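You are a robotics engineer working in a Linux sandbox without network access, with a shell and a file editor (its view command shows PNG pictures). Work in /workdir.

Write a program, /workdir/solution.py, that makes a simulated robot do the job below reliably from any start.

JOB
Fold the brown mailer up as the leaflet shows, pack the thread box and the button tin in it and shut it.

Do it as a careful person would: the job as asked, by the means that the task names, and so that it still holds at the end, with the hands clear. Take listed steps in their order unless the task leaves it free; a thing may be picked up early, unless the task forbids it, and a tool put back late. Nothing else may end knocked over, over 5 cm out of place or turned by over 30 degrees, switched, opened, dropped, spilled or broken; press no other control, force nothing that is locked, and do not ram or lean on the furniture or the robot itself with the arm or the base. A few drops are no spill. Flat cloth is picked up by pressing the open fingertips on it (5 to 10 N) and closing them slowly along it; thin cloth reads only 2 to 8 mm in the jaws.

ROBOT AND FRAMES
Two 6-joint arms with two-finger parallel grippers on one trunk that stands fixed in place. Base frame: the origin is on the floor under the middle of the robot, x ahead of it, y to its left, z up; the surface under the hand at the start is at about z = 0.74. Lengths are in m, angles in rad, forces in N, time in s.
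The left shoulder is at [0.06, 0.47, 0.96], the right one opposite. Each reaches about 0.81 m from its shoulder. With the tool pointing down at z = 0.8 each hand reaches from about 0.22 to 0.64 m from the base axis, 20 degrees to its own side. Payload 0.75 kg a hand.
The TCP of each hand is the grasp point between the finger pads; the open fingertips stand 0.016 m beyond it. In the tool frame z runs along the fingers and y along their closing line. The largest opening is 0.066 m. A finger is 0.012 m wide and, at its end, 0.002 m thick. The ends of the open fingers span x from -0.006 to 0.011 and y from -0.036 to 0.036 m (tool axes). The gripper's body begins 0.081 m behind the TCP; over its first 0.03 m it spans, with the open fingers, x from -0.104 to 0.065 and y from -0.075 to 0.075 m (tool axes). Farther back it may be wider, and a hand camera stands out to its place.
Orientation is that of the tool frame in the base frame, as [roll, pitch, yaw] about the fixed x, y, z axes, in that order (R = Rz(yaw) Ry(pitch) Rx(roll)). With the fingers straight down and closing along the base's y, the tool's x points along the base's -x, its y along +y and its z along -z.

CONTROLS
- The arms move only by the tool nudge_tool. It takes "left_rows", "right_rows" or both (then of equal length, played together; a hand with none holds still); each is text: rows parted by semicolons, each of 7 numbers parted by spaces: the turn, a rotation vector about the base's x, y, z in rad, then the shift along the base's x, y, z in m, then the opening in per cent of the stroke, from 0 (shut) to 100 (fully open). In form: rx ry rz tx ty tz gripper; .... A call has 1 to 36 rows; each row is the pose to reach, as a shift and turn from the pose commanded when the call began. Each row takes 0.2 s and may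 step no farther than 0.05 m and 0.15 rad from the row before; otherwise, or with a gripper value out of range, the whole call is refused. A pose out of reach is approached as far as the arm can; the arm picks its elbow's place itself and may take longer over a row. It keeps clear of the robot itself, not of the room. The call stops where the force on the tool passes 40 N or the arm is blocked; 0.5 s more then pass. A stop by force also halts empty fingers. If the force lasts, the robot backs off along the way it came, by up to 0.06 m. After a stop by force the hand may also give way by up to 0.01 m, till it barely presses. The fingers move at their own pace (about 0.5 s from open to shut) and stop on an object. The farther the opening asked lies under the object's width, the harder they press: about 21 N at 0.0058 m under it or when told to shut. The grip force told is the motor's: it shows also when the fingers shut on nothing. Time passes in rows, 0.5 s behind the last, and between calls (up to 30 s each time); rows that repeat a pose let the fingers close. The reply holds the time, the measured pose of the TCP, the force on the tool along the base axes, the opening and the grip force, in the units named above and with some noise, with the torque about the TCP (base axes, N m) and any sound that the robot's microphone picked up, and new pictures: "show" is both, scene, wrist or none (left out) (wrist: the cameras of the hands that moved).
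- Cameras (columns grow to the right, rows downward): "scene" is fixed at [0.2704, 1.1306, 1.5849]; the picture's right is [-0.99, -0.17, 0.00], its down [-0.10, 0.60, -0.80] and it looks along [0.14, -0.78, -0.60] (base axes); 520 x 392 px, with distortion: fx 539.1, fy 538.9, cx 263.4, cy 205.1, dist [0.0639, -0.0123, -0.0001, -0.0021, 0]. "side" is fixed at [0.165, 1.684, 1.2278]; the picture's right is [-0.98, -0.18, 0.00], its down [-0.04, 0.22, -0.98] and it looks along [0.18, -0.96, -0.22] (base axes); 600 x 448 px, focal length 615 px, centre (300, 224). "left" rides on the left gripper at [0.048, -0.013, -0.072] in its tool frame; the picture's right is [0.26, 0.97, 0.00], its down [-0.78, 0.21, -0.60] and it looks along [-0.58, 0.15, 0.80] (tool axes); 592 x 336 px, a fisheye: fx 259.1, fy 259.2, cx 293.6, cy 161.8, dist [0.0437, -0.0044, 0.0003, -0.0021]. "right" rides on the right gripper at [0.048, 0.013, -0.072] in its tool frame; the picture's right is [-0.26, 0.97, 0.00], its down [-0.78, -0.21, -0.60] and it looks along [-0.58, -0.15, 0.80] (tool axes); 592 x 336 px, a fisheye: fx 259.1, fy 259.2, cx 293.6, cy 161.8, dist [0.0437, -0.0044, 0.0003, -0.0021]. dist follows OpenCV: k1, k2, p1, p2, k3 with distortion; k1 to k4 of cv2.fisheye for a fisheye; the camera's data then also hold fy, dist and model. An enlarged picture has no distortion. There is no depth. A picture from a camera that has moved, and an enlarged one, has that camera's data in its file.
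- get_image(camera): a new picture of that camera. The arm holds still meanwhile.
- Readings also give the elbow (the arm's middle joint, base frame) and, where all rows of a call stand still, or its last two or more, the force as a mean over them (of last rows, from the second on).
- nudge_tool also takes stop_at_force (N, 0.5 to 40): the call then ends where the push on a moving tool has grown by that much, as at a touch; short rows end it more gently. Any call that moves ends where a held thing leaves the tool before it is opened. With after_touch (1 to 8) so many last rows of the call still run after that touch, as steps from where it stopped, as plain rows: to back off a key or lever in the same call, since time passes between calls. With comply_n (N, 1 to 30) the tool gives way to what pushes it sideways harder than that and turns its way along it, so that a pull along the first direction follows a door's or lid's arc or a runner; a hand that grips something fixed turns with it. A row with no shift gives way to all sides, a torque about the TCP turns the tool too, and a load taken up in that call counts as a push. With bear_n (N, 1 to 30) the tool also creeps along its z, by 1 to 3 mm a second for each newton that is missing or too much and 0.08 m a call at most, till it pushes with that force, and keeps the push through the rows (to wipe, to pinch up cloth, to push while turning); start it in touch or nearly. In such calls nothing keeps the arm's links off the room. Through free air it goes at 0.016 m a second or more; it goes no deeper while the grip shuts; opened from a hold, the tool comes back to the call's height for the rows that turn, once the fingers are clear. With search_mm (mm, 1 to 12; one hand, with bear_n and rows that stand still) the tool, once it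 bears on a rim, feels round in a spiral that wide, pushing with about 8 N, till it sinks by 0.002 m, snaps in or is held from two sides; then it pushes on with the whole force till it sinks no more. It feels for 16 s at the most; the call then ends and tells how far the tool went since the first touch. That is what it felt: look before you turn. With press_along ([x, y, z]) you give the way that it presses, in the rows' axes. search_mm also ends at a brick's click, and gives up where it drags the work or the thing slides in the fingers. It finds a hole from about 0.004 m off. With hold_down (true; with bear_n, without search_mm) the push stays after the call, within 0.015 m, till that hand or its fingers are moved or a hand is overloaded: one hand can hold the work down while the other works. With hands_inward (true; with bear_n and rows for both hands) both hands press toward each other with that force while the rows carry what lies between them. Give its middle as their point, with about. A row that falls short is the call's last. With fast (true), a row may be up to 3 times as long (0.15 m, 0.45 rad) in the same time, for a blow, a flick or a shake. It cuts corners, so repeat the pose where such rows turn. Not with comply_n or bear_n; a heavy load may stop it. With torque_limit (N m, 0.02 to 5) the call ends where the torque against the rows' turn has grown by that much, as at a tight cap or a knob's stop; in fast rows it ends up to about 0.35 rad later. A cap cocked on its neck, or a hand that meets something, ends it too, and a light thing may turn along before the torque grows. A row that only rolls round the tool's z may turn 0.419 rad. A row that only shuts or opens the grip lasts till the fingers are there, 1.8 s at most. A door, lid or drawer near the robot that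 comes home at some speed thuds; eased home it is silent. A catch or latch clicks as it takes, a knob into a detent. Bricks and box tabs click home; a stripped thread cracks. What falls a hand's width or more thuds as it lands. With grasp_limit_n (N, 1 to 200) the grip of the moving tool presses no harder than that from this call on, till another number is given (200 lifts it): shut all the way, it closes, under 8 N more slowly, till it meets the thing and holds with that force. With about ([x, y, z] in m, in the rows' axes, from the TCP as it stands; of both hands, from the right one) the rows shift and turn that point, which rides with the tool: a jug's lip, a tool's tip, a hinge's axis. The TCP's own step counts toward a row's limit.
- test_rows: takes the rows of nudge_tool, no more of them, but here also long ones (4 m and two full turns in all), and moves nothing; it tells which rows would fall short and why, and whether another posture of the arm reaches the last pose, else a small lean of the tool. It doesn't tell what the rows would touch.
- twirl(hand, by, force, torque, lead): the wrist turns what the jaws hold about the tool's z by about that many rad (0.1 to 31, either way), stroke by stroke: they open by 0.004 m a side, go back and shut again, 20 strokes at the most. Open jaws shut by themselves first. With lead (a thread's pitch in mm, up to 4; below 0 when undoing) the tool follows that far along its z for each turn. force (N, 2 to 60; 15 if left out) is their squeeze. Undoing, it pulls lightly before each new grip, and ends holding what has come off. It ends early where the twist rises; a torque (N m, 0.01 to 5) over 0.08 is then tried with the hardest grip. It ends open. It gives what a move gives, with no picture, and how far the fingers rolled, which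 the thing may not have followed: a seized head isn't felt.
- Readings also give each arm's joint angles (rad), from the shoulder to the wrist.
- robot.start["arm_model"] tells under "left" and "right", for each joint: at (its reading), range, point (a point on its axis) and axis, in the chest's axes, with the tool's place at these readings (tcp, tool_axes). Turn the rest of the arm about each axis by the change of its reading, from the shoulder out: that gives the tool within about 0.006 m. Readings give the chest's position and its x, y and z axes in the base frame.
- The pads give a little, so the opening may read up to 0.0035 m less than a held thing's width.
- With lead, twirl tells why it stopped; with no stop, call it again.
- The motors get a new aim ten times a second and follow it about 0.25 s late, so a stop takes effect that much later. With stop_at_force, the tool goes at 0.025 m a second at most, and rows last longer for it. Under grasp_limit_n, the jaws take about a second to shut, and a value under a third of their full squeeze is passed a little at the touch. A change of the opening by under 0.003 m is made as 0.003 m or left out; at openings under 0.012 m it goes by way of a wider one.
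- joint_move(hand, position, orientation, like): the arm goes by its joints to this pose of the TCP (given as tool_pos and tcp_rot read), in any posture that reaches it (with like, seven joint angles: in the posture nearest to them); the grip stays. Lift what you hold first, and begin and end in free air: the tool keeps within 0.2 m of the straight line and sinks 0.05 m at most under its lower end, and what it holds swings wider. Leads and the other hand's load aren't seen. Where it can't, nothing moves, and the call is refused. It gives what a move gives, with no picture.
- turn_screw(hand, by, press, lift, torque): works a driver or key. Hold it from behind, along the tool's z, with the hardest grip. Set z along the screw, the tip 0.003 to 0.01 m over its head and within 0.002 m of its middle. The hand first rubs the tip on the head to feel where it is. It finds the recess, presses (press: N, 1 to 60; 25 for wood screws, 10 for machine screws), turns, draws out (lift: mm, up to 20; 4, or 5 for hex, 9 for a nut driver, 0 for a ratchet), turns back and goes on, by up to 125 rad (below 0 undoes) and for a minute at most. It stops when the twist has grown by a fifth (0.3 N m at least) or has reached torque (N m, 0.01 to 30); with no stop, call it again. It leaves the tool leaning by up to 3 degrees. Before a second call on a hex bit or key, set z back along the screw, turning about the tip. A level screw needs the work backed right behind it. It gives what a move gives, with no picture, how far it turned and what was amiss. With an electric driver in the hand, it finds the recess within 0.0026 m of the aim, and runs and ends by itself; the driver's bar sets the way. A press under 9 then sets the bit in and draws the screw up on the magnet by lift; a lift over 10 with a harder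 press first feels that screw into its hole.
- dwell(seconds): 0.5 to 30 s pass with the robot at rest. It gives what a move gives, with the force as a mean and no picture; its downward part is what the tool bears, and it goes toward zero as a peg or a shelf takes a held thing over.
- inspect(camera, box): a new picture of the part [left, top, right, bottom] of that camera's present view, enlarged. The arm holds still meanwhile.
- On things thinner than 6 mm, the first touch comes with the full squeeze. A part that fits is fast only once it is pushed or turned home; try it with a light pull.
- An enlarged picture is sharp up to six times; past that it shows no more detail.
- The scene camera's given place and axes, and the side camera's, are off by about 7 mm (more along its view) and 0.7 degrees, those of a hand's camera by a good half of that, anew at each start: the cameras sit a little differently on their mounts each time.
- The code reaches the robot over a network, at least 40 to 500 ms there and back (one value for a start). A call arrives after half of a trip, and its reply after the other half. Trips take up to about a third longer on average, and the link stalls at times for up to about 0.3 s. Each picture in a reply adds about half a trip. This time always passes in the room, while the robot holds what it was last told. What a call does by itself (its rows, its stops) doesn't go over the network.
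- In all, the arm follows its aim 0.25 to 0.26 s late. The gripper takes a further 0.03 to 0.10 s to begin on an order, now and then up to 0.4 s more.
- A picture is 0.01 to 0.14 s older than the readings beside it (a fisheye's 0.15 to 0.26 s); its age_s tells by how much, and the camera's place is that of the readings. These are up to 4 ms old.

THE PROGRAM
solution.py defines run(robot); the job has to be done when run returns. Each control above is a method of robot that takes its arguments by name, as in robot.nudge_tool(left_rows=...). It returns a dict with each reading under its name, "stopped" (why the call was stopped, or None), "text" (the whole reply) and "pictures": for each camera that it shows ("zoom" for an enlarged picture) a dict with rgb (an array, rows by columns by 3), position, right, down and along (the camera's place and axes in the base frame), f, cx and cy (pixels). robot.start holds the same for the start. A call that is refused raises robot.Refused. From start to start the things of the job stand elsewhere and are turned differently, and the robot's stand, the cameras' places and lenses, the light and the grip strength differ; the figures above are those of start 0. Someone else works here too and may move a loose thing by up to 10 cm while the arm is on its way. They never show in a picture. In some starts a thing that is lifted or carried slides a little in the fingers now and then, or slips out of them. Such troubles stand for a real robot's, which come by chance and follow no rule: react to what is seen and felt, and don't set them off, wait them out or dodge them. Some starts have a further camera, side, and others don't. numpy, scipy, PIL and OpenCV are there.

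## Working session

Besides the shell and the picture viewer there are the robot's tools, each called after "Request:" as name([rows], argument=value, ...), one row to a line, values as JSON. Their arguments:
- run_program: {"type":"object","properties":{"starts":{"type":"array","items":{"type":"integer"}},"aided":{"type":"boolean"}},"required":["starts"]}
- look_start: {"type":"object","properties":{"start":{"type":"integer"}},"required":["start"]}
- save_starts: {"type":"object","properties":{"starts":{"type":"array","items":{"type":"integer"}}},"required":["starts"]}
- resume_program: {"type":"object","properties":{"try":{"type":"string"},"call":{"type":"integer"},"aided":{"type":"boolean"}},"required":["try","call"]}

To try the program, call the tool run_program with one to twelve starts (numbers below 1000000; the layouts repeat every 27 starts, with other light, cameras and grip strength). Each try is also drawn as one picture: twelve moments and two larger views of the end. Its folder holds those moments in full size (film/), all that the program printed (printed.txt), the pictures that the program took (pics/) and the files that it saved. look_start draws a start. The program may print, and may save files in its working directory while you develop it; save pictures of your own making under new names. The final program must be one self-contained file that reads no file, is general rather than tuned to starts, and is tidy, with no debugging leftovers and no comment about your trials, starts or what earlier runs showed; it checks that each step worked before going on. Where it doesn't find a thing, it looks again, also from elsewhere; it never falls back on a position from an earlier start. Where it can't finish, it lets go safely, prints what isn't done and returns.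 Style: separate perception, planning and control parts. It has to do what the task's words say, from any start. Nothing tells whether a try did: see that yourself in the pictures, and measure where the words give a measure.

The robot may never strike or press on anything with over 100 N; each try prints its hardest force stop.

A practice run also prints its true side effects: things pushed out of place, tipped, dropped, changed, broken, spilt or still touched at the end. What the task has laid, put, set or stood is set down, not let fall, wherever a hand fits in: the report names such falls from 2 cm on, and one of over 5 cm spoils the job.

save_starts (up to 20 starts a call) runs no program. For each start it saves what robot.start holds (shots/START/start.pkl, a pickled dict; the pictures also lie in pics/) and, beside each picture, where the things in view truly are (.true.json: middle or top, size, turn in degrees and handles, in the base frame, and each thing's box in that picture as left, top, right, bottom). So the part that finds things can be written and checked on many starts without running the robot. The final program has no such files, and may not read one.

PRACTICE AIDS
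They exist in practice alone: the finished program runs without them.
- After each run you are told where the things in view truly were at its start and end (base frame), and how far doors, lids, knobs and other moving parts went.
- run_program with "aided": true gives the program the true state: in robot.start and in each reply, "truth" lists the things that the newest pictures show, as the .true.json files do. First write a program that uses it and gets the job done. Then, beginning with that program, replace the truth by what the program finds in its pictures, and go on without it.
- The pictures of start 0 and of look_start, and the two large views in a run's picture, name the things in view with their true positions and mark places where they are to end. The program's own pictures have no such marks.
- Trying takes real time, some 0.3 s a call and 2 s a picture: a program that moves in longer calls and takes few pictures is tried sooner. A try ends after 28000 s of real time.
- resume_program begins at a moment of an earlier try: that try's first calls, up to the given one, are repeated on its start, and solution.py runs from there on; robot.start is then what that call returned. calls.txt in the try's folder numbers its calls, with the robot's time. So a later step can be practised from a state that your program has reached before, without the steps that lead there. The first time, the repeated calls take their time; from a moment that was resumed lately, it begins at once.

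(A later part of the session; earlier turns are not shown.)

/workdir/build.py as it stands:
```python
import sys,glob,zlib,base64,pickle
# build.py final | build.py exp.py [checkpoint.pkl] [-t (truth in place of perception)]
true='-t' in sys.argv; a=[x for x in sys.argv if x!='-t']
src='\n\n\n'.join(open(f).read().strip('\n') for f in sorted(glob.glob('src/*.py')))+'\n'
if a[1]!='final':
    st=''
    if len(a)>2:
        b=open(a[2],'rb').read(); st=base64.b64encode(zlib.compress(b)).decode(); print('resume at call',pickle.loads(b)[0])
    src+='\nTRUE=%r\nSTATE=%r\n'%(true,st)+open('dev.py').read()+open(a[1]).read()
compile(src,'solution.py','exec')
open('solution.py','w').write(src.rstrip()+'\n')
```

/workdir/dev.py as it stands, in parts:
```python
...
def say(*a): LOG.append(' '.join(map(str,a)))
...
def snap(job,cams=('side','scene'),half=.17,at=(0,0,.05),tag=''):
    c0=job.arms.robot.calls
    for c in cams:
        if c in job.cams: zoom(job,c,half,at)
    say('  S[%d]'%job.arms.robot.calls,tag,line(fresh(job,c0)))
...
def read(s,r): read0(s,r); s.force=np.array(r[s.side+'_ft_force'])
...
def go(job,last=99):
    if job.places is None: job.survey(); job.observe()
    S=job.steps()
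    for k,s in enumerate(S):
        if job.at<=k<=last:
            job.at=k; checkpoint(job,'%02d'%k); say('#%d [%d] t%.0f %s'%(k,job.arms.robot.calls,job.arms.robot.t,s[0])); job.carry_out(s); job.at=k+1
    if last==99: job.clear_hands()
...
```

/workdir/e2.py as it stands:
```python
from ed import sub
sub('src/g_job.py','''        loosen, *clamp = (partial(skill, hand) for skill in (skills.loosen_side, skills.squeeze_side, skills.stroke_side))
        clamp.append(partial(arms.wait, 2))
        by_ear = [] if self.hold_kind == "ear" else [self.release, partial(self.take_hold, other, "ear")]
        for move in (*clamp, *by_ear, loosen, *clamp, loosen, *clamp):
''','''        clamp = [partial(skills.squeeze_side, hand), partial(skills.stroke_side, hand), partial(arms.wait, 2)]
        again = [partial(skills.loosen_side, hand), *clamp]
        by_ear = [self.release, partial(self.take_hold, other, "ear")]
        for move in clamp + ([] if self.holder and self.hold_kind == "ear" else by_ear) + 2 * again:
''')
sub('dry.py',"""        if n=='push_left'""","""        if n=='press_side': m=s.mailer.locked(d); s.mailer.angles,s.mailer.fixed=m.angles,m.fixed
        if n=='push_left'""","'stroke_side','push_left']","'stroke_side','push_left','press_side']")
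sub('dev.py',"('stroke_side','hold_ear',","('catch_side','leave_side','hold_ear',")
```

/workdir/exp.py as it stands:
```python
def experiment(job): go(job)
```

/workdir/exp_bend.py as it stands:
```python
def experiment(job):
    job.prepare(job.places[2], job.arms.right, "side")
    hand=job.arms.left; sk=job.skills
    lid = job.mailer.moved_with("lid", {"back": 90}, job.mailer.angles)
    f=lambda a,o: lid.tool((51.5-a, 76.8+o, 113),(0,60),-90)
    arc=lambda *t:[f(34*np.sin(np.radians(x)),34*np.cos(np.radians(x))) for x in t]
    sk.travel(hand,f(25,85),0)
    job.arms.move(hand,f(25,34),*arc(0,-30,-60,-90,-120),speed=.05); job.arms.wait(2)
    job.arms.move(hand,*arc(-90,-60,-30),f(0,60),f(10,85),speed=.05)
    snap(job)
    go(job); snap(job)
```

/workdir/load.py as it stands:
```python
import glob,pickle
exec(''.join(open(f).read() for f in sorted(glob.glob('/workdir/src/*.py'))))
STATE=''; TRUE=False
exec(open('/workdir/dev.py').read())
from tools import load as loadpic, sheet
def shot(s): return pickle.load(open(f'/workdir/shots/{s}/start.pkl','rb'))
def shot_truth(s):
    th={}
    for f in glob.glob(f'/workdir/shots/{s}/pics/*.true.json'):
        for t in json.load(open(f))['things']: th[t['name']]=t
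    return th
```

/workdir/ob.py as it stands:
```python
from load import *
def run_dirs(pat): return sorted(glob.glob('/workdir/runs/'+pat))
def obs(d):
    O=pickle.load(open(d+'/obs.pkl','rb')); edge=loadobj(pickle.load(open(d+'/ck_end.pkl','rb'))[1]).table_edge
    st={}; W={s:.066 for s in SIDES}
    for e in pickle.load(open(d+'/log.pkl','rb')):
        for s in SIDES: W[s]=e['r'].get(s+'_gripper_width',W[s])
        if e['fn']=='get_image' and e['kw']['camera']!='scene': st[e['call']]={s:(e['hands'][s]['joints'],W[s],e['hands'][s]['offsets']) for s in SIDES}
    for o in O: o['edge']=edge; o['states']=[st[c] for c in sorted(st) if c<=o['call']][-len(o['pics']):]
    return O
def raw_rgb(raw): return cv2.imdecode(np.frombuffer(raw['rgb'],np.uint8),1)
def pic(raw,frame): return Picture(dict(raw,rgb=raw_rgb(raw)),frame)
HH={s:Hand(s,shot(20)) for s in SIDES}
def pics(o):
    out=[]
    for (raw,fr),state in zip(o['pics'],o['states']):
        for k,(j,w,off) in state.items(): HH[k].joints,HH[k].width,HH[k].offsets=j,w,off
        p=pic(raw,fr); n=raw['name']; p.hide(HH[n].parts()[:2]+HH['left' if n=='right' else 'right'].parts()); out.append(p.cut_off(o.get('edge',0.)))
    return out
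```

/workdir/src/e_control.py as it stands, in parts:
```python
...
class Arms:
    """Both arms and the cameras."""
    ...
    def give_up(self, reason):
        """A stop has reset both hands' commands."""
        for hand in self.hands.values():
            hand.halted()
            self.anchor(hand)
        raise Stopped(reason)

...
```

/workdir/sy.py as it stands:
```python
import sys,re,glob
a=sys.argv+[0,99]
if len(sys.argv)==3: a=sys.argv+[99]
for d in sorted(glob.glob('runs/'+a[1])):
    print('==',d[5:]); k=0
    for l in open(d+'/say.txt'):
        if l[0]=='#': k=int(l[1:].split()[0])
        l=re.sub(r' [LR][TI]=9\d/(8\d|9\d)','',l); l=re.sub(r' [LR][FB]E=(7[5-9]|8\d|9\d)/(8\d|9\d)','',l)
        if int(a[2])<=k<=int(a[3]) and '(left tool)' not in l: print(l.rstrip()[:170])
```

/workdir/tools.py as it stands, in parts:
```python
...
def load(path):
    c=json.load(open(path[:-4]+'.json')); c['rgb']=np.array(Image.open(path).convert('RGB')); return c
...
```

```bash
cd /workdir && cat runs/097_start548/say.txt; python3 ev.py -c c17
```

```text
 O[422] q0.87 (367 83 y3) d(-7 2 0)  RT=84/92 RI=96/89
  S[428]  (376 78 743 y0 t1) front=89 back=90 LO=90 LT=80 LW=-54 RO=90 RT=93 RI=88 RFE=89 RBE=89
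#15 [428] t793 fold the left wing in
 O[449] q0.64 (365 80 y2) d(-6 3 0)  lid=2/1 LW=-12/-83 RT=84/93 RI=96/86
 O[453] q0.49 (365 80 y2) d(-6 3 0)  lid=2/1 LW=-81/-83 RT=84/93 RI=96/86
 O[457] q0.42 (365 80 y2) d(-6 3 0)  lid=2/1 LW=66/-83 RT=84/93 RI=96/86
 RECOVER[457] the mailer is not to be made out observe:1880
 O[461] q0.67 (365 80 y2) d(-6 3 0)  front=89/? back=90/? lid=2/1 LW=-9/-83 RT=84/93 RI=96/86
 O[465] q0.47 (365 80 y2) d(-6 3 0)  front=89/89 back=90/91 lid=2/1 LW=-78/-83 RT=84/93 RI=96/86
 O[469] q0.41 (365 80 y2) d(-6 3 0)  front=89/89 back=90/91 lid=2/1 LW=105/-83 RT=84/93 RI=96/86
 O[473] q0.62 (365 80 y2) d(-6 3 0)  lid=2/1 LW=-13/-83 RT=84/93 RI=96/86
 O[477] q0.49 (365 80 y2) d(-6 3 0)  lid=2/1 LW=-78/-83 RT=84/93 RI=96/86
 O[481] q0.44 (365 80 y2) d(-6 3 0)  lid=2/1 LW=108/-83 RT=84/93 RI=96/86
FAILURE Failure the mailer is not to be made out experiment:2298 go:2280 carry_out:2127 recover:2263 recover:1986 observe:1880Traceback (most recent call last):
  File "/workdir/ev.py", line 18, in <module>
    print(tag,len(q),'q pct',np.round(100*np.percentile(q,[0,1,5,25,50])),'n<.72',(q<.72).sum(),'err50/95/max',np.nanpercentile(E,[50,95,100],axis=0).round(1).tolist())
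                                          ~~~~~~~~~~~~~^^^^^^^^^^^^^^^^^
    return _quantile_unchecked(
        a, q, axis, out, overwrite_input, method, keepdims, weights)
    return _ureduce(a,
                    func=_quantile_ureduce_func,
    ...<5 lines>...
                    overwrite_input=overwrite_input,
                    method=method)
    r = func(a, **kwargs)
    result = _quantile(arr,
                       quantiles=q,
    ...<2 lines>...
                       out=out,
                       weights=wgt)
    slices_having_nans = np.isnan(arr[-1, ...])
                                  ~~~^^^^^^^^^
IndexError: index -1 is out of bounds for axis 0 with size 0
```

```bash
cd /workdir && grep -n "def run_dirs" -A4 ob.py; (nohup python3 ev.py c17 '088_*' '087_*' > ev_c17.out 2>&1 &); sed -i 's/^    snap(job)$/    snap(job); job.release(); job.observe("left wing")/' exp_bend.py; python3 build.py exp_bend.py runs/088_start548/ck_15.pkl; tail -3 exp_bend.py
```

```text
2:def run_dirs(pat): return sorted(glob.glob('/workdir/runs/'+pat))
3-def obs(d):
4-    O=pickle.load(open(d+'/obs.pkl','rb')); edge=loadobj(pickle.load(open(d+'/ck_end.pkl','rb'))[1]).table_edge
5-    st={}; W={s:.066 for s in SIDES}
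6-    for e in pickle.load(open(d+'/log.pkl','rb')):
resume at call 416
    job.arms.move(hand,*arc(-90,-60,-30),f(0,60),f(10,85),speed=.05)
    snap(job); job.release(); job.observe("left wing")
    go(job); snap(job)
```

Request:
resume_program(try="088_start548", call=416, aided=true)

```text
start 548: the program ran to its end; ended at 992 s after 114 calls; force stops 0; side effects: none; picture: runs/098_start548/film.png
truly, at the start (base frame, m): brown mailer middle [0.404, 0.17, 0.741], turned -85.0 degrees; thread box middle [0.561, -0.13, 0.753], turned -106.0 degrees; brown mailer inside top [0.408, 0.171, 0.743], turned -85.0 degrees; button tin middle [0.478, -0.113, 0.752], turned -92.0 degrees; brown mailer right inner wall middle [0.421, -0.012, 0.741], turned to -0.0 degrees (shut 90.0, open 0.0); brown mailer right wall top middle [0.418, 0.02, 0.741], turned to -0.0 degrees (shut 90.0, open 0.0); brown mailer right front ear middle [0.335, 0.056, 0.741], turned to -0.0 degrees (shut 90.0, open 0.0); brown mailer right outer wall middle [0.415, 0.053, 0.741], turned to -0.0 degrees (shut 90.0, open 0.0); brown mailer left outer wall middle [0.393, 0.288, 0.741], turned to -0.0 degrees (shut 90.0, open 0.0); brown mailer left wall top middle [0.39, 0.321, 0.741], turned to -0.0 degrees (shut 90.0, open 0.0); brown mailer left back ear middle [0.473, 0.285, 0.741], turned to 0.0 degrees (shut 90.0, open 0.0); brown mailer left front ear middle [0.315, 0.27, 0.741], turned to -0.0 degrees (shut 90.0, open 0.0); goods tray middle [0.522, -0.122, 0.746], turned -102.0 degrees; brown mailer back wall middle [0.485, 0.178, 0.741], turned to -0.0 degrees (shut 90.0, open 0.0); brown mailer left inner wall middle [0.387, 0.352, 0.741], turned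 to -0.0 degrees (shut 90.0, open 0.0); brown mailer front wall middle [0.323, 0.163, 0.741], turned to 0.0 degrees (shut 90.0, open 0.0)
truly, at the end (base frame, m): brown mailer middle [0.37, 0.083, 0.741], turned -90.0 degrees; thread box middle [0.376, 0.13, 0.752], turned 171.0 degrees; button tin middle [0.378, 0.064, 0.751], turned -152.0 degrees; brown mailer left wall top middle [0.369, 0.168, 0.801], turned to 84.9 degrees (shut 90.0, open 0.0); brown mailer left outer wall middle [0.369, 0.171, 0.771], turned to 89.5 degrees (shut 90.0, open 0.0); brown mailer left lid wing middle [0.37, 0.16, 0.777], turned to 89.7 degrees (shut 90.0, open 0.0); brown mailer left inner wall middle [0.369, 0.164, 0.772], turned to 94.4 degrees (shut 90.0, open 0.0); brown mailer lid middle [0.37, 0.083, 0.798], turned to 91.4 degrees (shut 90.0, open 0.0); brown mailer front wall middle [0.318, 0.083, 0.771], turned to 89.1 degrees (shut 90.0, open 0.0); brown mailer tuck flap middle [0.321, 0.083, 0.77], turned to 88.2 degrees (shut 90.0, open 0.0); brown mailer back wall middle [0.421, 0.083, 0.771], turned to 91.3 degrees (shut 90.0, open 0.0); goods tray middle [0.522, -0.117, 0.746], turned -104.0 degrees; brown mailer right wall top middle [0.37, -0.002, 0.8], turned to 93.7 degrees (shut 90.0, open 0.0); brown mailer right lid wing middle [0.371, 0.005, 0.777], turned to 89.0 degrees (shut 90.0, open 0.0); brown mailer right inner wall middle [0.37, 0.001, 0.771], turned to 85.6 degrees (shut 90.0, open 0.0); brown mailer right outer wall middle [0.37, -0.006, 0.771], turned to 89.5 degrees (shut 90.0, open 0.0)
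truly, parts that move: brown mailer right inner wall turns from 90 (shut) to 0 (open) degrees: -0 at the start, -0 to 90.2 on the way, 85.6 at the end; brown mailer right wall top turns from 90 (shut) to 0 (open) degrees: -0 at the start, -0 to 95.6 on the way, 93.7 at the end; brown mailer right front ear turns from 90 (shut) to 0 (open) degrees: -0 at the start, -0 to 89.7 on the way, 89.4 at the end; brown mailer right outer wall turns from 90 (shut) to 0 (open) degrees: -0 at the start, -0 to 90.2 on the way, 89.5 at the end; brown mailer left outer wall turns from 90 (shut) to 0 (open) degrees: -0 at the start, -0 to 90.4 on the way, 89.5 at the end; brown mailer left wall top turns from 90 (shut) to 0 (open) degrees: -0 at the start, -0 to 85.8 on the way, 84.9 at the end; brown mailer left back ear turns from 90 (shut) to 0 (open) degrees: 0 at the start, 0 to 90 on the way, 89.4 at the end; brown mailer left front ear turns from 90 (shut) to 0 (open) degrees: -0 at the start, -0 to 90 on the way, 89.4 at the end
step 20 DONE
```

```bash
cd /workdir && cat runs/098_start548/say.txt; cat ev_c17.out
```

```text
 O[422] q0.88 (367 84 y4) d(-7 2 1)  RT=84/91 RI=96/90
  S[428]  (382 77 743 y-2 t1) front=89 back=89 LO=90 LT=80 LW=-20 RO=90 RT=92 RI=89 RFE=89 RBE=89
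 O[435] q0.76 (370 81 y1) d(-6 3 -0)  LW=-18/-20 RT=84/92 RI=96/88
#15 [435] t807 fold the left wing in
 O[443] q0.83 (371 82 y0) d(-6 0 0)  LW=-27/-20 RT=84/94 RI=96/87
 O[464] q0.83 (370 83 y-1) d(-6 3 0)  LW=92/90 RT=84/94 RI=96/86
#16 [464] t862 fold the tuck in
 O[472] q0.86 (370 80 y0) d(-6 2 0)  RT=84/94
 O[483] q0.75 (371 80 y1) d(-4 0 0)  tuck=62/62 RT=84/94
#17 [483] t899 fold the right wing in
 O[502] q0.89 (367 83 y0) d(-6 3 0)  RT=84/94 RI=96/86 RW=87/89
#18 [502] t936 shut the lid
  [505] (left tool)
 O[518] q0.96 (364 86 y0) d(-6 3 0)  lid=87/91 tuck=90/? RT=84/94 RI=96/86
#19 [518] t976 press the lid home
  S[530]  (370 83 741 y0 t0) front=89 back=91 lid=91 tuck=88 LO=90 LT=85 LI=94 LW=90 RT=94 RI=86 RW=89
```

```bash
cd /workdir && sed -i 's/f(34\*np.sin(np.radians(x)),34\*np.cos(np.radians(x)))/f(30*np.sin(np.radians(x))-3,30*np.cos(np.radians(x)))/; s/go(job); snap(job)/go(job,15); snap(job)/' exp_bend.py; python3 build.py exp_bend.py runs/088_start548/ck_15.pkl; cat exp_bend.py
```

```text
resume at call 416
def experiment(job):
    job.prepare(job.places[2], job.arms.right, "side")
    hand=job.arms.left; sk=job.skills
    lid = job.mailer.moved_with("lid", {"back": 90}, job.mailer.angles)
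    f=lambda a,o: lid.tool((51.5-a, 76.8+o, 113),(0,60),-90)
    arc=lambda *t:[f(30*np.sin(np.radians(x))-3,30*np.cos(np.radians(x))) for x in t]
    sk.travel(hand,f(25,85),0)
    job.arms.move(hand,f(25,34),*arc(0,-30,-60,-90,-120),speed=.05); job.arms.wait(2)
    job.arms.move(hand,*arc(-90,-60,-30),f(0,60),f(10,85),speed=.05)
    snap(job); job.release(); job.observe("left wing")
    go(job,15); snap(job)
```

Request:
resume_program(try="088_start548", call=416, aided=true)

```text
start 548: the program ran to its end; ended at 862 s after 48 calls; force stops 0; side effects: none; picture: runs/099_start548/film.png
truly, at the start (base frame, m): brown mailer middle [0.404, 0.17, 0.741], turned -85.0 degrees; thread box middle [0.561, -0.13, 0.753], turned -106.0 degrees; brown mailer inside top [0.408, 0.171, 0.743], turned -85.0 degrees; button tin middle [0.478, -0.113, 0.752], turned -92.0 degrees; brown mailer right inner wall middle [0.421, -0.012, 0.741], turned to -0.0 degrees (shut 90.0, open 0.0); brown mailer right wall top middle [0.418, 0.02, 0.741], turned to -0.0 degrees (shut 90.0, open 0.0); brown mailer right front ear middle [0.335, 0.056, 0.741], turned to -0.0 degrees (shut 90.0, open 0.0); brown mailer right outer wall middle [0.415, 0.053, 0.741], turned to -0.0 degrees (shut 90.0, open 0.0); brown mailer left outer wall middle [0.393, 0.288, 0.741], turned to -0.0 degrees (shut 90.0, open 0.0); brown mailer left wall top middle [0.39, 0.321, 0.741], turned to -0.0 degrees (shut 90.0, open 0.0); brown mailer left back ear middle [0.473, 0.285, 0.741], turned to 0.0 degrees (shut 90.0, open 0.0); brown mailer left front ear middle [0.315, 0.27, 0.741], turned to -0.0 degrees (shut 90.0, open 0.0); goods tray middle [0.522, -0.122, 0.746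], turned -102.0 degrees; brown mailer back wall middle [0.485, 0.178, 0.741], turned to -0.0 degrees (shut 90.0, open 0.0); brown mailer left inner wall middle [0.387, 0.352, 0.741], turned to -0.0 degrees (shut 90.0, open 0.0); brown mailer front wall middle [0.323, 0.163, 0.741], turned to 0.0 degrees (shut 90.0, open 0.0)
truly, at the end (base frame, m): brown mailer middle [0.376, 0.081, 0.741], turned -91.0 degrees; thread box middle [0.384, 0.129, 0.752], turned 170.0 degrees; brown mailer inside top [0.38, 0.081, 0.743], turned -91.0 degrees; button tin middle [0.383, 0.063, 0.751], turned -153.0 degrees; brown mailer right lid wing middle [0.428, -0.019, 0.851], turned to 1.2 degrees (shut 90.0, open 0.0); brown mailer left lid wing middle [0.41, 0.157, 0.851], turned to 90.6 degrees (shut 90.0, open 0.0); brown mailer tuck flap middle [0.433, 0.08, 0.926], turned to 0.0 degrees (shut 90.0, open 0.0); brown mailer right wall top middle [0.375, -0.004, 0.8], turned to 93.7 degrees (shut 90.0, open 0.0); brown mailer left wall top middle [0.378, 0.166, 0.801], turned to 80.3 degrees (shut 90.0, open 0.0); brown mailer lid middle [0.43, 0.08, 0.85], turned to -1.1 degrees (shut 90.0, open 0.0); brown mailer right outer wall middle [0.375, -0.008, 0.771], turned to 89.5 degrees (shut 90.0, open 0.0); brown mailer right back ear middle [0.404, -0.005, 0.77], turned to 89.4 degrees (shut 90.0, open 0.0); brown mailer right inner wall middle [0.375, -0.001, 0.771], turned to 85.6 degrees (shut 90.0, open 0.0); brown mailer left outer wall middle [0.378, 0.169, 0.771], turned to 89.6 degrees (shut 90.0, open 0.0); brown mailer left inner wall middle [0.378, 0.162, 0.773], turned to 98.9 degrees (shut 90.0, open 0.0); brown mailer right front ear middle [0.346, -0.004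, 0.77], turned to 89.4 degrees (shut 90.0, open 0.0)
truly, parts that move: brown mailer right inner wall turns from 90 (shut) to 0 (open) degrees: -0 at the start, -0 to 90 on the way, 85.6 at the end; brown mailer right wall top turns from 90 (shut) to 0 (open) degrees: -0 at the start, -0 to 95.7 on the way, 93.7 at the end; brown mailer right front ear turns from 90 (shut) to 0 (open) degrees: -0 at the start, -0 to 89.7 on the way, 89.4 at the end; brown mailer right outer wall turns from 90 (shut) to 0 (open) degrees: -0 at the start, -0 to 90.2 on the way, 89.5 at the end; brown mailer left outer wall turns from 90 (shut) to 0 (open) degrees: -0 at the start, -0 to 89.6 on the way, 89.6 at the end; brown mailer left wall top turns from 90 (shut) to 0 (open) degrees: -0 at the start, -0 to 80.3 on the way, 80.3 at the end; brown mailer left back ear turns from 90 (shut) to 0 (open) degrees: 0 at the start, 0 to 89.5 on the way, 89.4 at the end; brown mailer left front ear turns from 90 (shut) to 0 (open) degrees: -0 at the start, -0 to -0 on the way, -0 at the end
step 16 DONE
```

```bash
cd /workdir && cat runs/099_start548/say.txt; cat ev_c17.out; ls -la ev_c17.pkl
```

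```text
 O[422] q0.88 (367 84 y3) d(-7 2 0)  RT=84/91 RI=96/89
  S[428]  (381 77 743 y-2 t1) front=89 back=89 LO=90 LT=80 LW=-20 RO=90 RT=92 RI=88 RFE=89 RBE=89
 O[435] q0.77 (370 81 y0) d(-6 3 0)  LW=-19/-20 RT=84/92 RI=96/87
#15 [435] t807 fold the left wing in
 O[443] q0.81 (372 83 y0) d(-5 0 0)  LW=-26/-20 RT=84/94 RI=96/86
 O[462] q0.80 (370 84 y-1) d(-6 3 -0)  LW=92/91 RT=84/94 RI=96/86
  S[464]  (376 81 741 y-1 t0) LO=90 LT=80 LI=99 LW=91 RO=90 RT=94 RI=86 RFE=89 RBE=89
-rw-r--r-- 1 agent agent 136237 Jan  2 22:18 ev_c17.pkl
```

```bash
cd /workdir && python3 ev.py -c c17 g1 | cut -c1-900; sed -i 's/\*arc(0,-30,-60,-90,-120),speed=.05); job.arms.wait(2)/*arc(0,-30,-60,-90,-120,-140),speed=.05); job.arms.wait(5)/; s/arc(-90,-60,-30),f(0,60)/arc(-110,-80,-50,-20),f(0,60)/' exp_bend.py; python3 build.py exp_bend.py runs/088_start548/ck_15.pkl
```

```text
c17 1002 q pct [66. 72. 78. 87. 95.] n<.72 10 err50/95/max [[0.6, 0.6, 0.3], [2.3, 3.3, 0.7], [8.8, 7.2, 1.4]]
  angles: 544:19 RFE=74/83 547:18 RFE=73/83 548:3 front=21/16 550:4 front=23/18 552:16 LFE=78/90 553:3 front=25/15 562:19 RFE=0/86 564:3 front=23/18 328:19 RFE=78/88 332:3 front=22/17 333:18 RFE=73/82 334:18 RFE=75/86 337:20 RFE=74/83 339:21 RFE=71/83
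  low: 332:40#10 0.66
g1 1011 q pct [66. 72. 81. 90. 96.] n<.72 12 err50/95/max [[0.6, 0.6, 0.3], [2.4, 3.1, 0.7], [8.1, 7.2, 1.9]]
  angles: 328:19 RFE=78/88 332:3 front=22/17 333:18 RFE=73/82 334:18 RFE=75/86 337:20 RFE=74/83 339:21 RFE=71/83 236:14 LFE=77/90 250:20 RFE=72/82 266:9 LW=-2/8 269:23 LFE=84/95 269:52 RT=84/93 269:52 RI=96/86 269:53 RT=84/93 269:53 RI=96/86 269:54 RT=84/93 269:54 RI=96/86 272:6 front=25/19
  low: 332:40#10 0.66
resume at call 416
```

Request:
resume_program(try="088_start548", call=416, aided=true)

```text
start 548: the program ran to its end; ended at 867 s after 47 calls; force stops 0; side effects: none; picture: runs/100_start548/film.png
truly, at the start (base frame, m): brown mailer middle [0.404, 0.17, 0.741], turned -85.0 degrees; thread box middle [0.561, -0.13, 0.753], turned -106.0 degrees; brown mailer inside top [0.408, 0.171, 0.743], turned -85.0 degrees; button tin middle [0.478, -0.113, 0.752], turned -92.0 degrees; brown mailer right inner wall middle [0.421, -0.012, 0.741], turned to -0.0 degrees (shut 90.0, open 0.0); brown mailer right wall top middle [0.418, 0.02, 0.741], turned to -0.0 degrees (shut 90.0, open 0.0); brown mailer right front ear middle [0.335, 0.056, 0.741], turned to -0.0 degrees (shut 90.0, open 0.0); brown mailer right outer wall middle [0.415, 0.053, 0.741], turned to -0.0 degrees (shut 90.0, open 0.0); brown mailer left outer wall middle [0.393, 0.288, 0.741], turned to -0.0 degrees (shut 90.0, open 0.0); brown mailer left wall top middle [0.39, 0.321, 0.741], turned to -0.0 degrees (shut 90.0, open 0.0); brown mailer left back ear middle [0.473, 0.285, 0.741], turned to 0.0 degrees (shut 90.0, open 0.0); brown mailer left front ear middle [0.315, 0.27, 0.741], turned to -0.0 degrees (shut 90.0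, open 0.0); goods tray middle [0.522, -0.122, 0.746], turned -102.0 degrees; brown mailer back wall middle [0.485, 0.178, 0.741], turned to -0.0 degrees (shut 90.0, open 0.0); brown mailer left inner wall middle [0.387, 0.352, 0.741], turned to -0.0 degrees (shut 90.0, open 0.0); brown mailer front wall middle [0.323, 0.163, 0.741], turned to 0.0 degrees (shut 90.0, open 0.0)
truly, at the end (base frame, m): brown mailer middle [0.371, 0.08, 0.741], turned -89.0 degrees; thread box middle [0.376, 0.129, 0.752], turned 172.0 degrees; brown mailer inside top [0.375, 0.081, 0.743], turned -89.0 degrees; button tin middle [0.378, 0.064, 0.751], turned -152.0 degrees; brown mailer right lid wing middle [0.425, -0.017, 0.851], turned to 1.2 degrees (shut 90.0, open 0.0); brown mailer left lid wing middle [0.402, 0.158, 0.851], turned to 90.3 degrees (shut 90.0, open 0.0); brown mailer tuck flap middle [0.427, 0.081, 0.926], turned to 0.0 degrees (shut 90.0, open 0.0); brown mailer right wall top middle [0.372, -0.005, 0.8], turned to 93.6 degrees (shut 90.0, open 0.0); brown mailer left wall top middle [0.37, 0.166, 0.801], turned to 80.3 degrees (shut 90.0, open 0.0); brown mailer lid middle [0.424, 0.081, 0.85], turned to -1.1 degrees (shut 90.0, open 0.0); brown mailer right outer wall middle [0.372, -0.008, 0.771], turned to 89.5 degrees (shut 90.0, open 0.0); brown mailer right back ear middle [0.401, -0.004, 0.77], turned to 89.4 degrees (shut 90.0, open 0.0); brown mailer right inner wall middle [0.372, -0.001, 0.771], turned to 85.7 degrees (shut 90.0, open 0.0); brown mailer left outer wall middle [0.37, 0.169, 0.771], turned to 89.6 degrees (shut 90.0, open 0.0); brown mailer left inner wall middle [0.37, 0.162, 0.773], turned to 98.9 degrees (shut 90.0, open 0.0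); brown mailer right front ear middle [0.343, -0.005, 0.77], turned to 89.4 degrees (shut 90.0, open 0.0)
truly, parts that move: brown mailer right inner wall turns from 90 (shut) to 0 (open) degrees: -0 at the start, -0 to 90.3 on the way, 85.7 at the end; brown mailer right wall top turns from 90 (shut) to 0 (open) degrees: -0 at the start, -0 to 94.9 on the way, 93.6 at the end; brown mailer right front ear turns from 90 (shut) to 0 (open) degrees: -0 at the start, -0 to 90 on the way, 89.4 at the end; brown mailer right outer wall turns from 90 (shut) to 0 (open) degrees: -0 at the start, -0 to 90.4 on the way, 89.5 at the end; brown mailer left outer wall turns from 90 (shut) to 0 (open) degrees: -0 at the start, -0 to 89.6 on the way, 89.6 at the end; brown mailer left wall top turns from 90 (shut) to 0 (open) degrees: -0 at the start, -0 to 80.3 on the way, 80.3 at the end; brown mailer left back ear turns from 90 (shut) to 0 (open) degrees: 0 at the start, 0 to 89.5 on the way, 89.5 at the end; brown mailer left front ear turns from 90 (shut) to 0 (open) degrees: -0 at the start, -0 to -0 on the way, -0 at the end
step 16 DONE
```

```bash
cd /workdir && cat runs/100_start548/say.txt; python3 sy.py 088_start562 7 8; python3 - <<'E'
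import pickle
R=pickle.load(open('ev_c17.pkl','rb'))
for (r,k),v in R.items():
    if r.endswith('562') and 18<=k<=21: print(k,v['q'],v['n'],v['step'],v['a'])
E
```

```text
 O[423] q0.87 (368 84 y3) d(-6 2 0)  RT=84/91 RI=96/90
  S[429]  (375 79 743 y1 t1) front=89 back=90 LT=80 LBE=90 LW=-64 RO=90 RT=92 RI=88 RFE=89 RBE=90
 O[436] q0.82 (367 82 y2) d(-6 3 -0)  LW=-62/-64 RT=84/91 RI=96/88
#15 [436] t811 fold the left wing in
 O[442] q0.77 (368 83 y1) d(-5 1 0)  LW=-68/-64 RT=84/93 RI=96/87
 O[461] q0.84 (365 83 y1) d(-6 3 -0)  LW=92/90 RT=84/94 RI=96/86
  S[463]  (371 80 741 y1 t0) LO=90 LT=80 LI=99 LW=90 RO=90 RT=94 RI=86 RFE=89 RBE=89
== 088_start562
#7 [214] t427 fold the right front ear in
 O[222] q0.69 (373 219 y-1) d(-2 3 0)  back=72/72
 O[224] q0.86 (373 218 y-1) d(-2 2 0)  back=72/72 RFE=0/86
 RECOVER[224] it did not hold
 O[231] q0.96 (373 215 y-0) d(0 1 1)  front=88/? back=73/?
#8 [231] t466 raise the right side
 O[238] q0.95 (368 220 y-1) d(-1 3 -0)
 O[251] q0.93 (371 221 y0) d(0 2 0)  RO=51/49
18 0.7040695 1 7 {'back': (np.float64(72.49126121540726), 72.2), 'right front ear': (np.float64(79.30464016222952), 85.9)}
19 0.7914887 2 7 {'back': (np.float64(72.47118161587956), 72.2), 'right front ear': (0, 85.8)}
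20 0.9323661 2 7 {'right front ear': (78, 85.8)}
21 0.9521739130434783 1 8 {}
```

```bash
cd /workdir; cat > t_stops.py <<'E'
import pickle,glob,collections
n=0
for d in sorted(glob.glob('runs/0[6-8]?_start*')):
    if int(d[5:8])<69: continue
    try: L=pickle.load(open(d+'/log.pkl','rb'))
    except Exception: continue
    n+=1
    for e in L:
        s=e['r'].get('stopped') or ''
        if s and 'left the tool' not in s or 'out of reach' in e['r'].get('text',''):
            print(d[5:],e['call'],[w[0] for w in e['where'] if w[0] not in('play','g','move','follow','call')][-3:],e['moved'],s[11:70])
print(n)
E
python3 t_stops.py
```

```text
069_start10 208 ['fold_ear', 'travel', 'travel'] ['right'] 
069_start10 231 ['fold_ear', 'travel', 'travel'] ['right'] 
069_start10 255 ['fold_ear', 'travel', 'travel'] ['right'] 
069_start10 278 ['fold_ear', 'travel', 'travel'] ['right'] 
069_start4 83 ['go', 'carry_out', 'prise_front'] ['left'] 
069_start4 126 ['go', 'carry_out', 'prise_front'] ['left'] 
069_start4 168 ['go', 'carry_out', 'prise_front'] ['left'] 
069_start4 211 ['go', 'carry_out', 'prise_front'] ['left'] 
069_start9 86 ['carry_out', 'fold_front', 'wait'] [] ft hand): the force on the tool passed its limit at 40 N (t
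076_start109 76 ['carry_out', 'prise_front', 'set_grip'] ['left'] row 1 (left hand): the force on the tool passed its limit a
076_start122 355 ['carry_out', 'roll_side', 'let_go'] ['left'] row 3 (left hand): the force on the tool passed its limit a
076_start122 363 ['recover', 'withdraw', 'let_go'] ['right'] 
083_start119 289 ['carry_out', 'roll_side', 'squeeze_side'] ['right'] row 4 (right hand): the force on the tool passed its limit 
083_start119 391 ['roll_side', 'leave_side'] ['left'] 
083_start119 421 ['catch_side', '<lambda>'] ['left'] 
083_start119 426 ['withdraw', 'withdraw', 'let_go'] ['left'] 
083_start119 455 ['catch_side', '<lambda>'] ['left'] 
083_start119 460 ['withdraw', 'withdraw', 'let_go'] ['left'] 
083_start119 489 ['catch_side', '<lambda>'] ['left'] 
083_start119 494 ['withdraw', 'withdraw', 'let_go'] ['left'] 
084_start119 288 ['carry_out', 'roll_side', 'squeeze_side'] ['right'] row 4 (right hand): the force on the tool passed its limit 
084_start119 425 ['carry_out', 'roll_side', 'squeeze_side'] ['left'] row 3 (left hand): the force on the tool passed its limit a
086_start250 73 ['carry_out', 'prise_front', 'settle'] ['left'] row 1 (left hand): the force on the tool passed its limit a
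086_start266 46 ['bring', 'drag', 'move_together'] ['left'] row 4 (left hand): the force on the tool passed its limit a
088_start550 53 ['bring', 'drag', 'move_together'] ['left', 'right'] row 3 (left hand): the force on the tool passed its limit a
82
```

```bash
cd /workdir && python3 - <<'E'
import pickle,re,numpy as np,glob
C=[]
for d in sorted(glob.glob('runs/088_start*')):
    L=pickle.load(open(d+'/log.pkl','rb')); b=[int(x) for x in re.findall(r'^#\d+ \[(\d+)\]',open(d+'/say.txt').read(),re.M)]+[9999]
    C.append([sum(e['fn']=='nudge_tool' and not any(w[0]=='travel' for w in e['where']) for e in L if a<e['call']<=c) for a,c in zip(b,b[1:])])
print(np.median(C,0).astype(int).tolist())
E
cat > exp_inj.py <<'E'
def experiment(job):
    import sys
    counts=COUNTS
    rng=np.random.default_rng(int(abs(job.arms.left.joints.sum()*1e6+job.arms.right.joints.sum()*1e5))+SEED)
    w=np.array([3,2,3,3,.7,.7,.7,.7,1.5,3,1.5,3,.5,.3,.5,1,1,1,1.5,.3])
    plan={int(k):int(rng.integers(counts[k])) for k in rng.choice(20,3,replace=False,p=w/w.sum())}
    say('plan',plan); play0=Arms.play
    def play(self,paths,grips=None,**o):
        names=[f.name for f in traceback.extract_stack()]
        if job.places is not None and job.at in plan and 'travel' not in names and 'recover' not in names:
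            plan[job.at]-=1
            if plan[job.at]<0:
                del plan[job.at]; n=max(len(p) for p in paths.values()); m=int(rng.integers(n))+1
                play0(self,{h:p[:m] for h,p in paths.items()},None if grips is None else grips[:m],**o)
                self.give_up('injected %d/%d'%(m,n))
        return play0(self,paths,grips,**o)
    Arms.play=play
    go(job); snap(job)
E
```

```text
[35, 7, 25, 10, 13, 6, 12, 5, 10, 21, 24, 15, 16, 3, 14, 20, 13, 13, 6, 6]
```

```bash
cd /workdir && (echo "COUNTS=[35, 7, 25, 10, 13, 6, 12, 5, 10, 21, 24, 15, 16, 3, 14, 20, 13, 13, 6, 6]; SEED=0"; cat exp_inj.py) > e2.py; python3 build.py e2.py; rm -rf src_bak17a; cp -r src src_bak17a
```

```text
(no output)
```

Request:
run_program(starts=[600,601,602,603,604,605,606,607,608,609], aided=true)

```text
start 600: the program ran to its end; ended at 1179 s after 568 calls; force stops 0; side effects: none; picture: runs/101_start600/film.png
truly, at the start (base frame, m): brown mailer middle [0.298, 0.063, 0.741], turned -105.0 degrees; thread box middle [0.328, -0.286, 0.753], turned 20.0 degrees; brown mailer inside top [0.302, 0.062, 0.743], turned -105.0 degrees; button tin middle [0.363, -0.364, 0.752], turned 34.0 degrees; brown mailer back wall middle [0.377, 0.042, 0.741], turned to -0.0 degrees (shut 90.0, open 0.0); goods tray middle [0.344, -0.323, 0.746], turned 24.0 degrees; brown mailer left back ear middle [0.403, 0.146, 0.741], turned to 0.0 degrees (shut 90.0, open 0.0); brown mailer left outer wall middle [0.329, 0.177, 0.741], turned to -0.0 degrees (shut 90.0, open 0.0); brown mailer lid middle [0.453, 0.021, 0.741], turned to -0.0 degrees (shut 90.0, open 0.0); brown mailer front wall middle [0.22, 0.084, 0.741], turned to 0.0 degrees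 (shut 90.0, open 0.0); brown mailer left wall top middle [0.338, 0.209, 0.741], turned to -0.0 degrees (shut 90.0, open 0.0); brown mailer right back ear middle [0.347, -0.062, 0.741], turned to 0.0 degrees (shut 90.0, open 0.0); brown mailer left lid wing middle [0.479, 0.116, 0.741], turned to 0.0 degrees (shut 90.0, open 0.0); brown mailer left front ear middle [0.249, 0.187, 0.741], turned to -0.0 degrees (shut 90.0, open 0.0); brown mailer right outer wall middle [0.267, -0.051, 0.741], turned to -0.0 degrees (shut 90.0, open 0.0); brown mailer left inner wall middle [0.346, 0.239, 0.741], turned to -0.0 degrees (shut 90.0, open 0.0)
truly, at the end (base frame, m): brown mailer middle [0.34, 0.09, 0.741], turned -90.0 degrees; thread box middle [0.347, 0.137, 0.752], turned 171.0 degrees; brown mailer inside top [0.344, 0.09, 0.743], turned -90.0 degrees; button tin middle [0.349, 0.07, 0.751], turned -24.0 degrees; brown mailer left wall top middle [0.34, 0.175, 0.8], turned to 93.5 degrees (shut 90.0, open 0.0); goods tray middle [0.344, -0.323, 0.746], turned 24.0 degrees; brown mailer left outer wall middle [0.34, 0.178, 0.771], turned to 89.5 degrees (shut 90.0, open 0.0); brown mailer left lid wing middle [0.341, 0.167, 0.777], turned to 89.0 degrees (shut 90.0, open 0.0); brown mailer left inner wall middle [0.34, 0.171, 0.771], turned to 85.8 degrees (shut 90.0, open 0.0); brown mailer left back ear middle [0.369, 0.175, 0.769], turned to 89.5 degrees (shut 90.0, open 0.0); brown mailer left front ear middle [0.311, 0.175, 0.77], turned to 89.4 degrees (shut 90.0, open 0.0); brown mailer lid middle [0.34, 0.09, 0.798], turned to 91.4 degrees (shut 90.0, open 0.0); brown mailer back wall middle [0.391, 0.089, 0.771], turned to 91.3 degrees (shut 90.0, open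 0.0); brown mailer front wall middle [0.288, 0.09, 0.771], turned to 89.1 degrees (shut 90.0, open 0.0); brown mailer tuck flap middle [0.291, 0.09, 0.77], turned to 88.2 degrees (shut 90.0, open 0.0); brown mailer right wall top middle [0.339, 0.004, 0.8], turned to 92.3 degrees (shut 90.0, open 0.0)
truly, parts that move: brown mailer back wall turns from 90 (shut) to 0 (open) degrees: -0 at the start, -0 to 149.4 on the way, 91.3 at the end; brown mailer left back ear turns from 90 (shut) to 0 (open) degrees: 0 at the start, -32.4 to 157.9 on the way, 89.5 at the end; brown mailer left outer wall turns from 90 (shut) to 0 (open) degrees: -0 at the start, -0 to 90.5 on the way, 89.5 at the end; brown mailer lid turns from 90 (shut) to 0 (open) degrees: -0 at the start, -3.4 to 91.4 on the way, 91.4 at the end; brown mailer front wall turns from 90 (shut) to 0 (open) degrees: 0 at the start, 0 to 146.4 on the way, 89.1 at the end; brown mailer left wall top turns from 90 (shut) to 0 (open) degrees: -0 at the start, -0 to 98.3 on the way, 93.5 at the end; brown mailer right back ear turns from 90 (shut) to 0 (open) degrees: 0 at the start, -32.4 to 154.9 on the way, 89.5 at the end; brown mailer left lid wing turns from 90 (shut) to 0 (open) degrees: 0 at the start, 0 to 147.5 on the way, 89 at the end
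step 20 DONE

start 601: the program ran to its end; ended at 1039 s after 579 calls; force stops 0; side effects: none; picture: runs/101_start601/film.png
truly, at the start (base frame, m): brown mailer middle [0.328, 0.25, 0.741], turned -79.0 degrees; thread box middle [0.426, -0.107, 0.753], turned 51.0 degrees; brown mailer inside top [0.332, 0.251, 0.743], turned -79.0 degrees; button tin middle [0.496, -0.156, 0.752], turned 65.0 degrees; brown mailer left lid wing middle [0.467, 0.377, 0.741], turned to 0.0 degrees (shut 90.0, open 0.0); brown mailer left back ear middle [0.386, 0.371, 0.741], turned to 0.0 degrees (shut 90.0, open 0.0); brown mailer lid middle [0.486, 0.281, 0.741], turned to -0.0 degrees (shut 90.0, open 0.0); brown mailer back wall middle [0.408, 0.266, 0.741], turned to -0.0 degrees (shut 90.0, open 0.0); brown mailer tuck flap middle [0.56, 0.295, 0.741], turned to -0.0 degrees (shut 90.0, open 0.0); brown mailer left outer wall middle [0.306, 0.366, 0.741], turned to -0.0 degrees (shut 90.0, open 0.0); brown mailer left wall top middle [0.3, 0.399, 0.741], turned to -0.0 degrees (shut 90.0, open 0.0); brown mailer right lid wing middle [0.505, 0.184, 0.741], turned to 0.0 degrees (shut 90.0, open 0.0); brown mailer left inner wall middle [0.294, 0.43, 0.741], turned to -0.0 degrees (shut 90.0, open 0.0); brown mailer right back ear middle [0.427, 0.16, 0.741], turned to 0.0 degrees (shut 90.0, open 0.0); brown mailer left front ear middle [0.23, 0.341, 0.741], turned to -0.0 degrees (shut 90.0, open 0.0); brown mailer front wall middle [0.249, 0.235, 0.741], turned to 0.0 degrees (shut 90.0, open 0.0)
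truly, at the end (base frame, m): brown mailer middle [0.351, 0.1, 0.741], turned -90.0 degrees; thread box middle [0.352, 0.147, 0.752], turned 172.0 degrees; brown mailer inside top [0.355, 0.1, 0.743], turned -90.0 degrees; button tin middle [0.355, 0.078, 0.751], turned 64.0 degrees; brown mailer left wall top middle [0.35, 0.185, 0.8], turned to 93.8 degrees (shut 90.0, open 0.0); brown mailer left outer wall middle [0.35, 0.188, 0.771], turned to 89.5 degrees (shut 90.0, open 0.0); brown mailer left lid wing middle [0.351, 0.177, 0.777], turned to 89.0 degrees (shut 90.0, open 0.0); brown mailer left inner wall middle [0.35, 0.181, 0.771], turned to 85.5 degrees (shut 90.0, open 0.0); brown mailer left front ear middle [0.321, 0.185, 0.77], turned to 89.4 degrees (shut 90.0, open 0.0); brown mailer left back ear middle [0.379, 0.185, 0.769], turned to 89.5 degrees (shut 90.0, open 0.0); brown mailer lid middle [0.351, 0.1, 0.798], turned to 91.4 degrees (shut 90.0, open 0.0); brown mailer front wall middle [0.299, 0.099, 0.771], turned to 89.1 degrees (shut 90.0, open 0.0); brown mailer tuck flap middle [0.302, 0.099, 0.77], turned to 88.2 degrees (shut 90.0, open 0.0); brown mailer back wall middle [0.402, 0.1, 0.771], turned to 91.3 degrees (shut 90.0, open 0.0); goods tray middle [0.459, -0.13, 0.746], turned 55.0 degrees; brown mailer right wall top middle [0.352, 0.014, 0.8], turned to 94.0 degrees (shut 90.0, open 0.0)
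truly, parts that move: brown mailer left lid wing turns from 90 (shut) to 0 (open) degrees: 0 at the start, 0 to 149.6 on the way, 89 at the end; brown mailer left back ear turns from 90 (shut) to 0 (open) degrees: 0 at the start, -3.4 to 159 on the way, 89.5 at the end; brown mailer lid turns from 90 (shut) to 0 (open) degrees: -0 at the start, -2 to 91.4 on the way, 91.4 at the end; brown mailer back wall turns from 90 (shut) to 0 (open) degrees: -0 at the start, -0 to 137.1 on the way, 91.3 at the end; brown mailer tuck flap turns from 90 (shut) to 0 (open) degrees: -0 at the start, -0 to 120 on the way, 88.2 at the end; brown mailer left outer wall turns from 90 (shut) to 0 (open) degrees: -0 at the start, -0 to 90.5 on the way, 89.5 at the end; brown mailer left wall top turns from 90 (shut) to 0 (open) degrees: -0 at the start, -0 to 98.2 on the way, 93.8 at the end; brown mailer right lid wing turns from 90 (shut) to 0 (open) degrees: 0 at the start, -5.3 to 151.5 on the way, 89.9 at the end
step 20 DONE

start 602: the program ran to its end; ended at 1153 s after 542 calls; force stops 0; side effects: none; picture: runs/101_start602/film.png
truly, at the start (base frame, m): brown mailer middle [0.404, 0.17, 0.741], turned -85.0 degrees; thread box middle [0.561, -0.13, 0.753], turned -106.0 degrees; brown mailer inside top [0.408, 0.171, 0.743], turned -85.0 degrees; button tin middle [0.478, -0.113, 0.752], turned -92.0 degrees; brown mailer left front ear middle [0.315, 0.27, 0.741], turned to -0.0 degrees (shut 90.0, open 0.0); brown mailer left outer wall middle [0.393, 0.288, 0.741], turned to -0.0 degrees (shut 90.0, open 0.0); brown mailer front wall middle [0.324, 0.163, 0.741], turned to 0.0 degrees (shut 90.0, open 0.0); brown mailer left wall top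 middle [0.39, 0.32, 0.741], turned to -0.0 degrees (shut 90.0, open 0.0); brown mailer right inner wall middle [0.421, -0.012, 0.741], turned to -0.0 degrees (shut 90.0, open 0.0); brown mailer left inner wall middle [0.387, 0.352, 0.741], turned to -0.0 degrees (shut 90.0, open 0.0); brown mailer left back ear middle [0.473, 0.285, 0.741], turned to 0.0 degrees (shut 90.0, open 0.0); brown mailer back wall middle [0.485, 0.178, 0.741], turned to -0.0 degrees (shut 90.0, open 0.0); brown mailer right wall top middle [0.418, 0.02, 0.741], turned to -0.0 degrees (shut 90.0, open 0.0); brown mailer right front ear middle [0.335, 0.056, 0.741], turned to -0.0 degrees (shut 90.0, open 0.0); brown mailer right outer wall middle [0.415, 0.053, 0.741], turned to -0.0 degrees (shut 90.0, open 0.0); goods tray middle [0.522, -0.122, 0.746], turned -102.0 degrees
truly, at the end (base frame, m): brown mailer middle [0.358, 0.081, 0.741], turned -89.0 degrees; thread box middle [0.363, 0.128, 0.752], turned 172.0 degrees; brown mailer inside top [0.362, 0.081, 0.743], turned -89.0 degrees; button tin middle [0.359, 0.058, 0.751], turned -152.0 degrees; brown mailer left wall top middle [0.357, 0.166, 0.8], turned to 90.5 degrees (shut 90.0, open 0.0); brown mailer left outer wall middle [0.356, 0.17, 0.771], turned to 89.5 degrees (shut 90.0, open 0.0); brown mailer left lid wing middle [0.358, 0.158, 0.777], turned to 89.0 degrees (shut 90.0, open 0.0); brown mailer left inner wall middle [0.357, 0.162, 0.772], turned to 88.8 degrees (shut 90.0, open 0.0); brown mailer left front ear middle [0.327, 0.166, 0.77], turned to 89.4 degrees (shut 90.0, open 0.0); brown mailer left back ear middle [0.385, 0.167, 0.769], turned to 89.5 degrees (shut 90.0, open 0.0); brown mailer lid middle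 [0.359, 0.081, 0.798], turned to 91.4 degrees (shut 90.0, open 0.0); brown mailer front wall middle [0.306, 0.08, 0.771], turned to 89.1 degrees (shut 90.0, open 0.0); brown mailer tuck flap middle [0.309, 0.08, 0.77], turned to 88.2 degrees (shut 90.0, open 0.0); brown mailer back wall middle [0.409, 0.082, 0.771], turned to 91.3 degrees (shut 90.0, open 0.0); goods tray middle [0.517, -0.118, 0.746], turned -103.0 degrees; brown mailer right wall top middle [0.36, -0.004, 0.801], turned to 84.9 degrees (shut 90.0, open 0.0)
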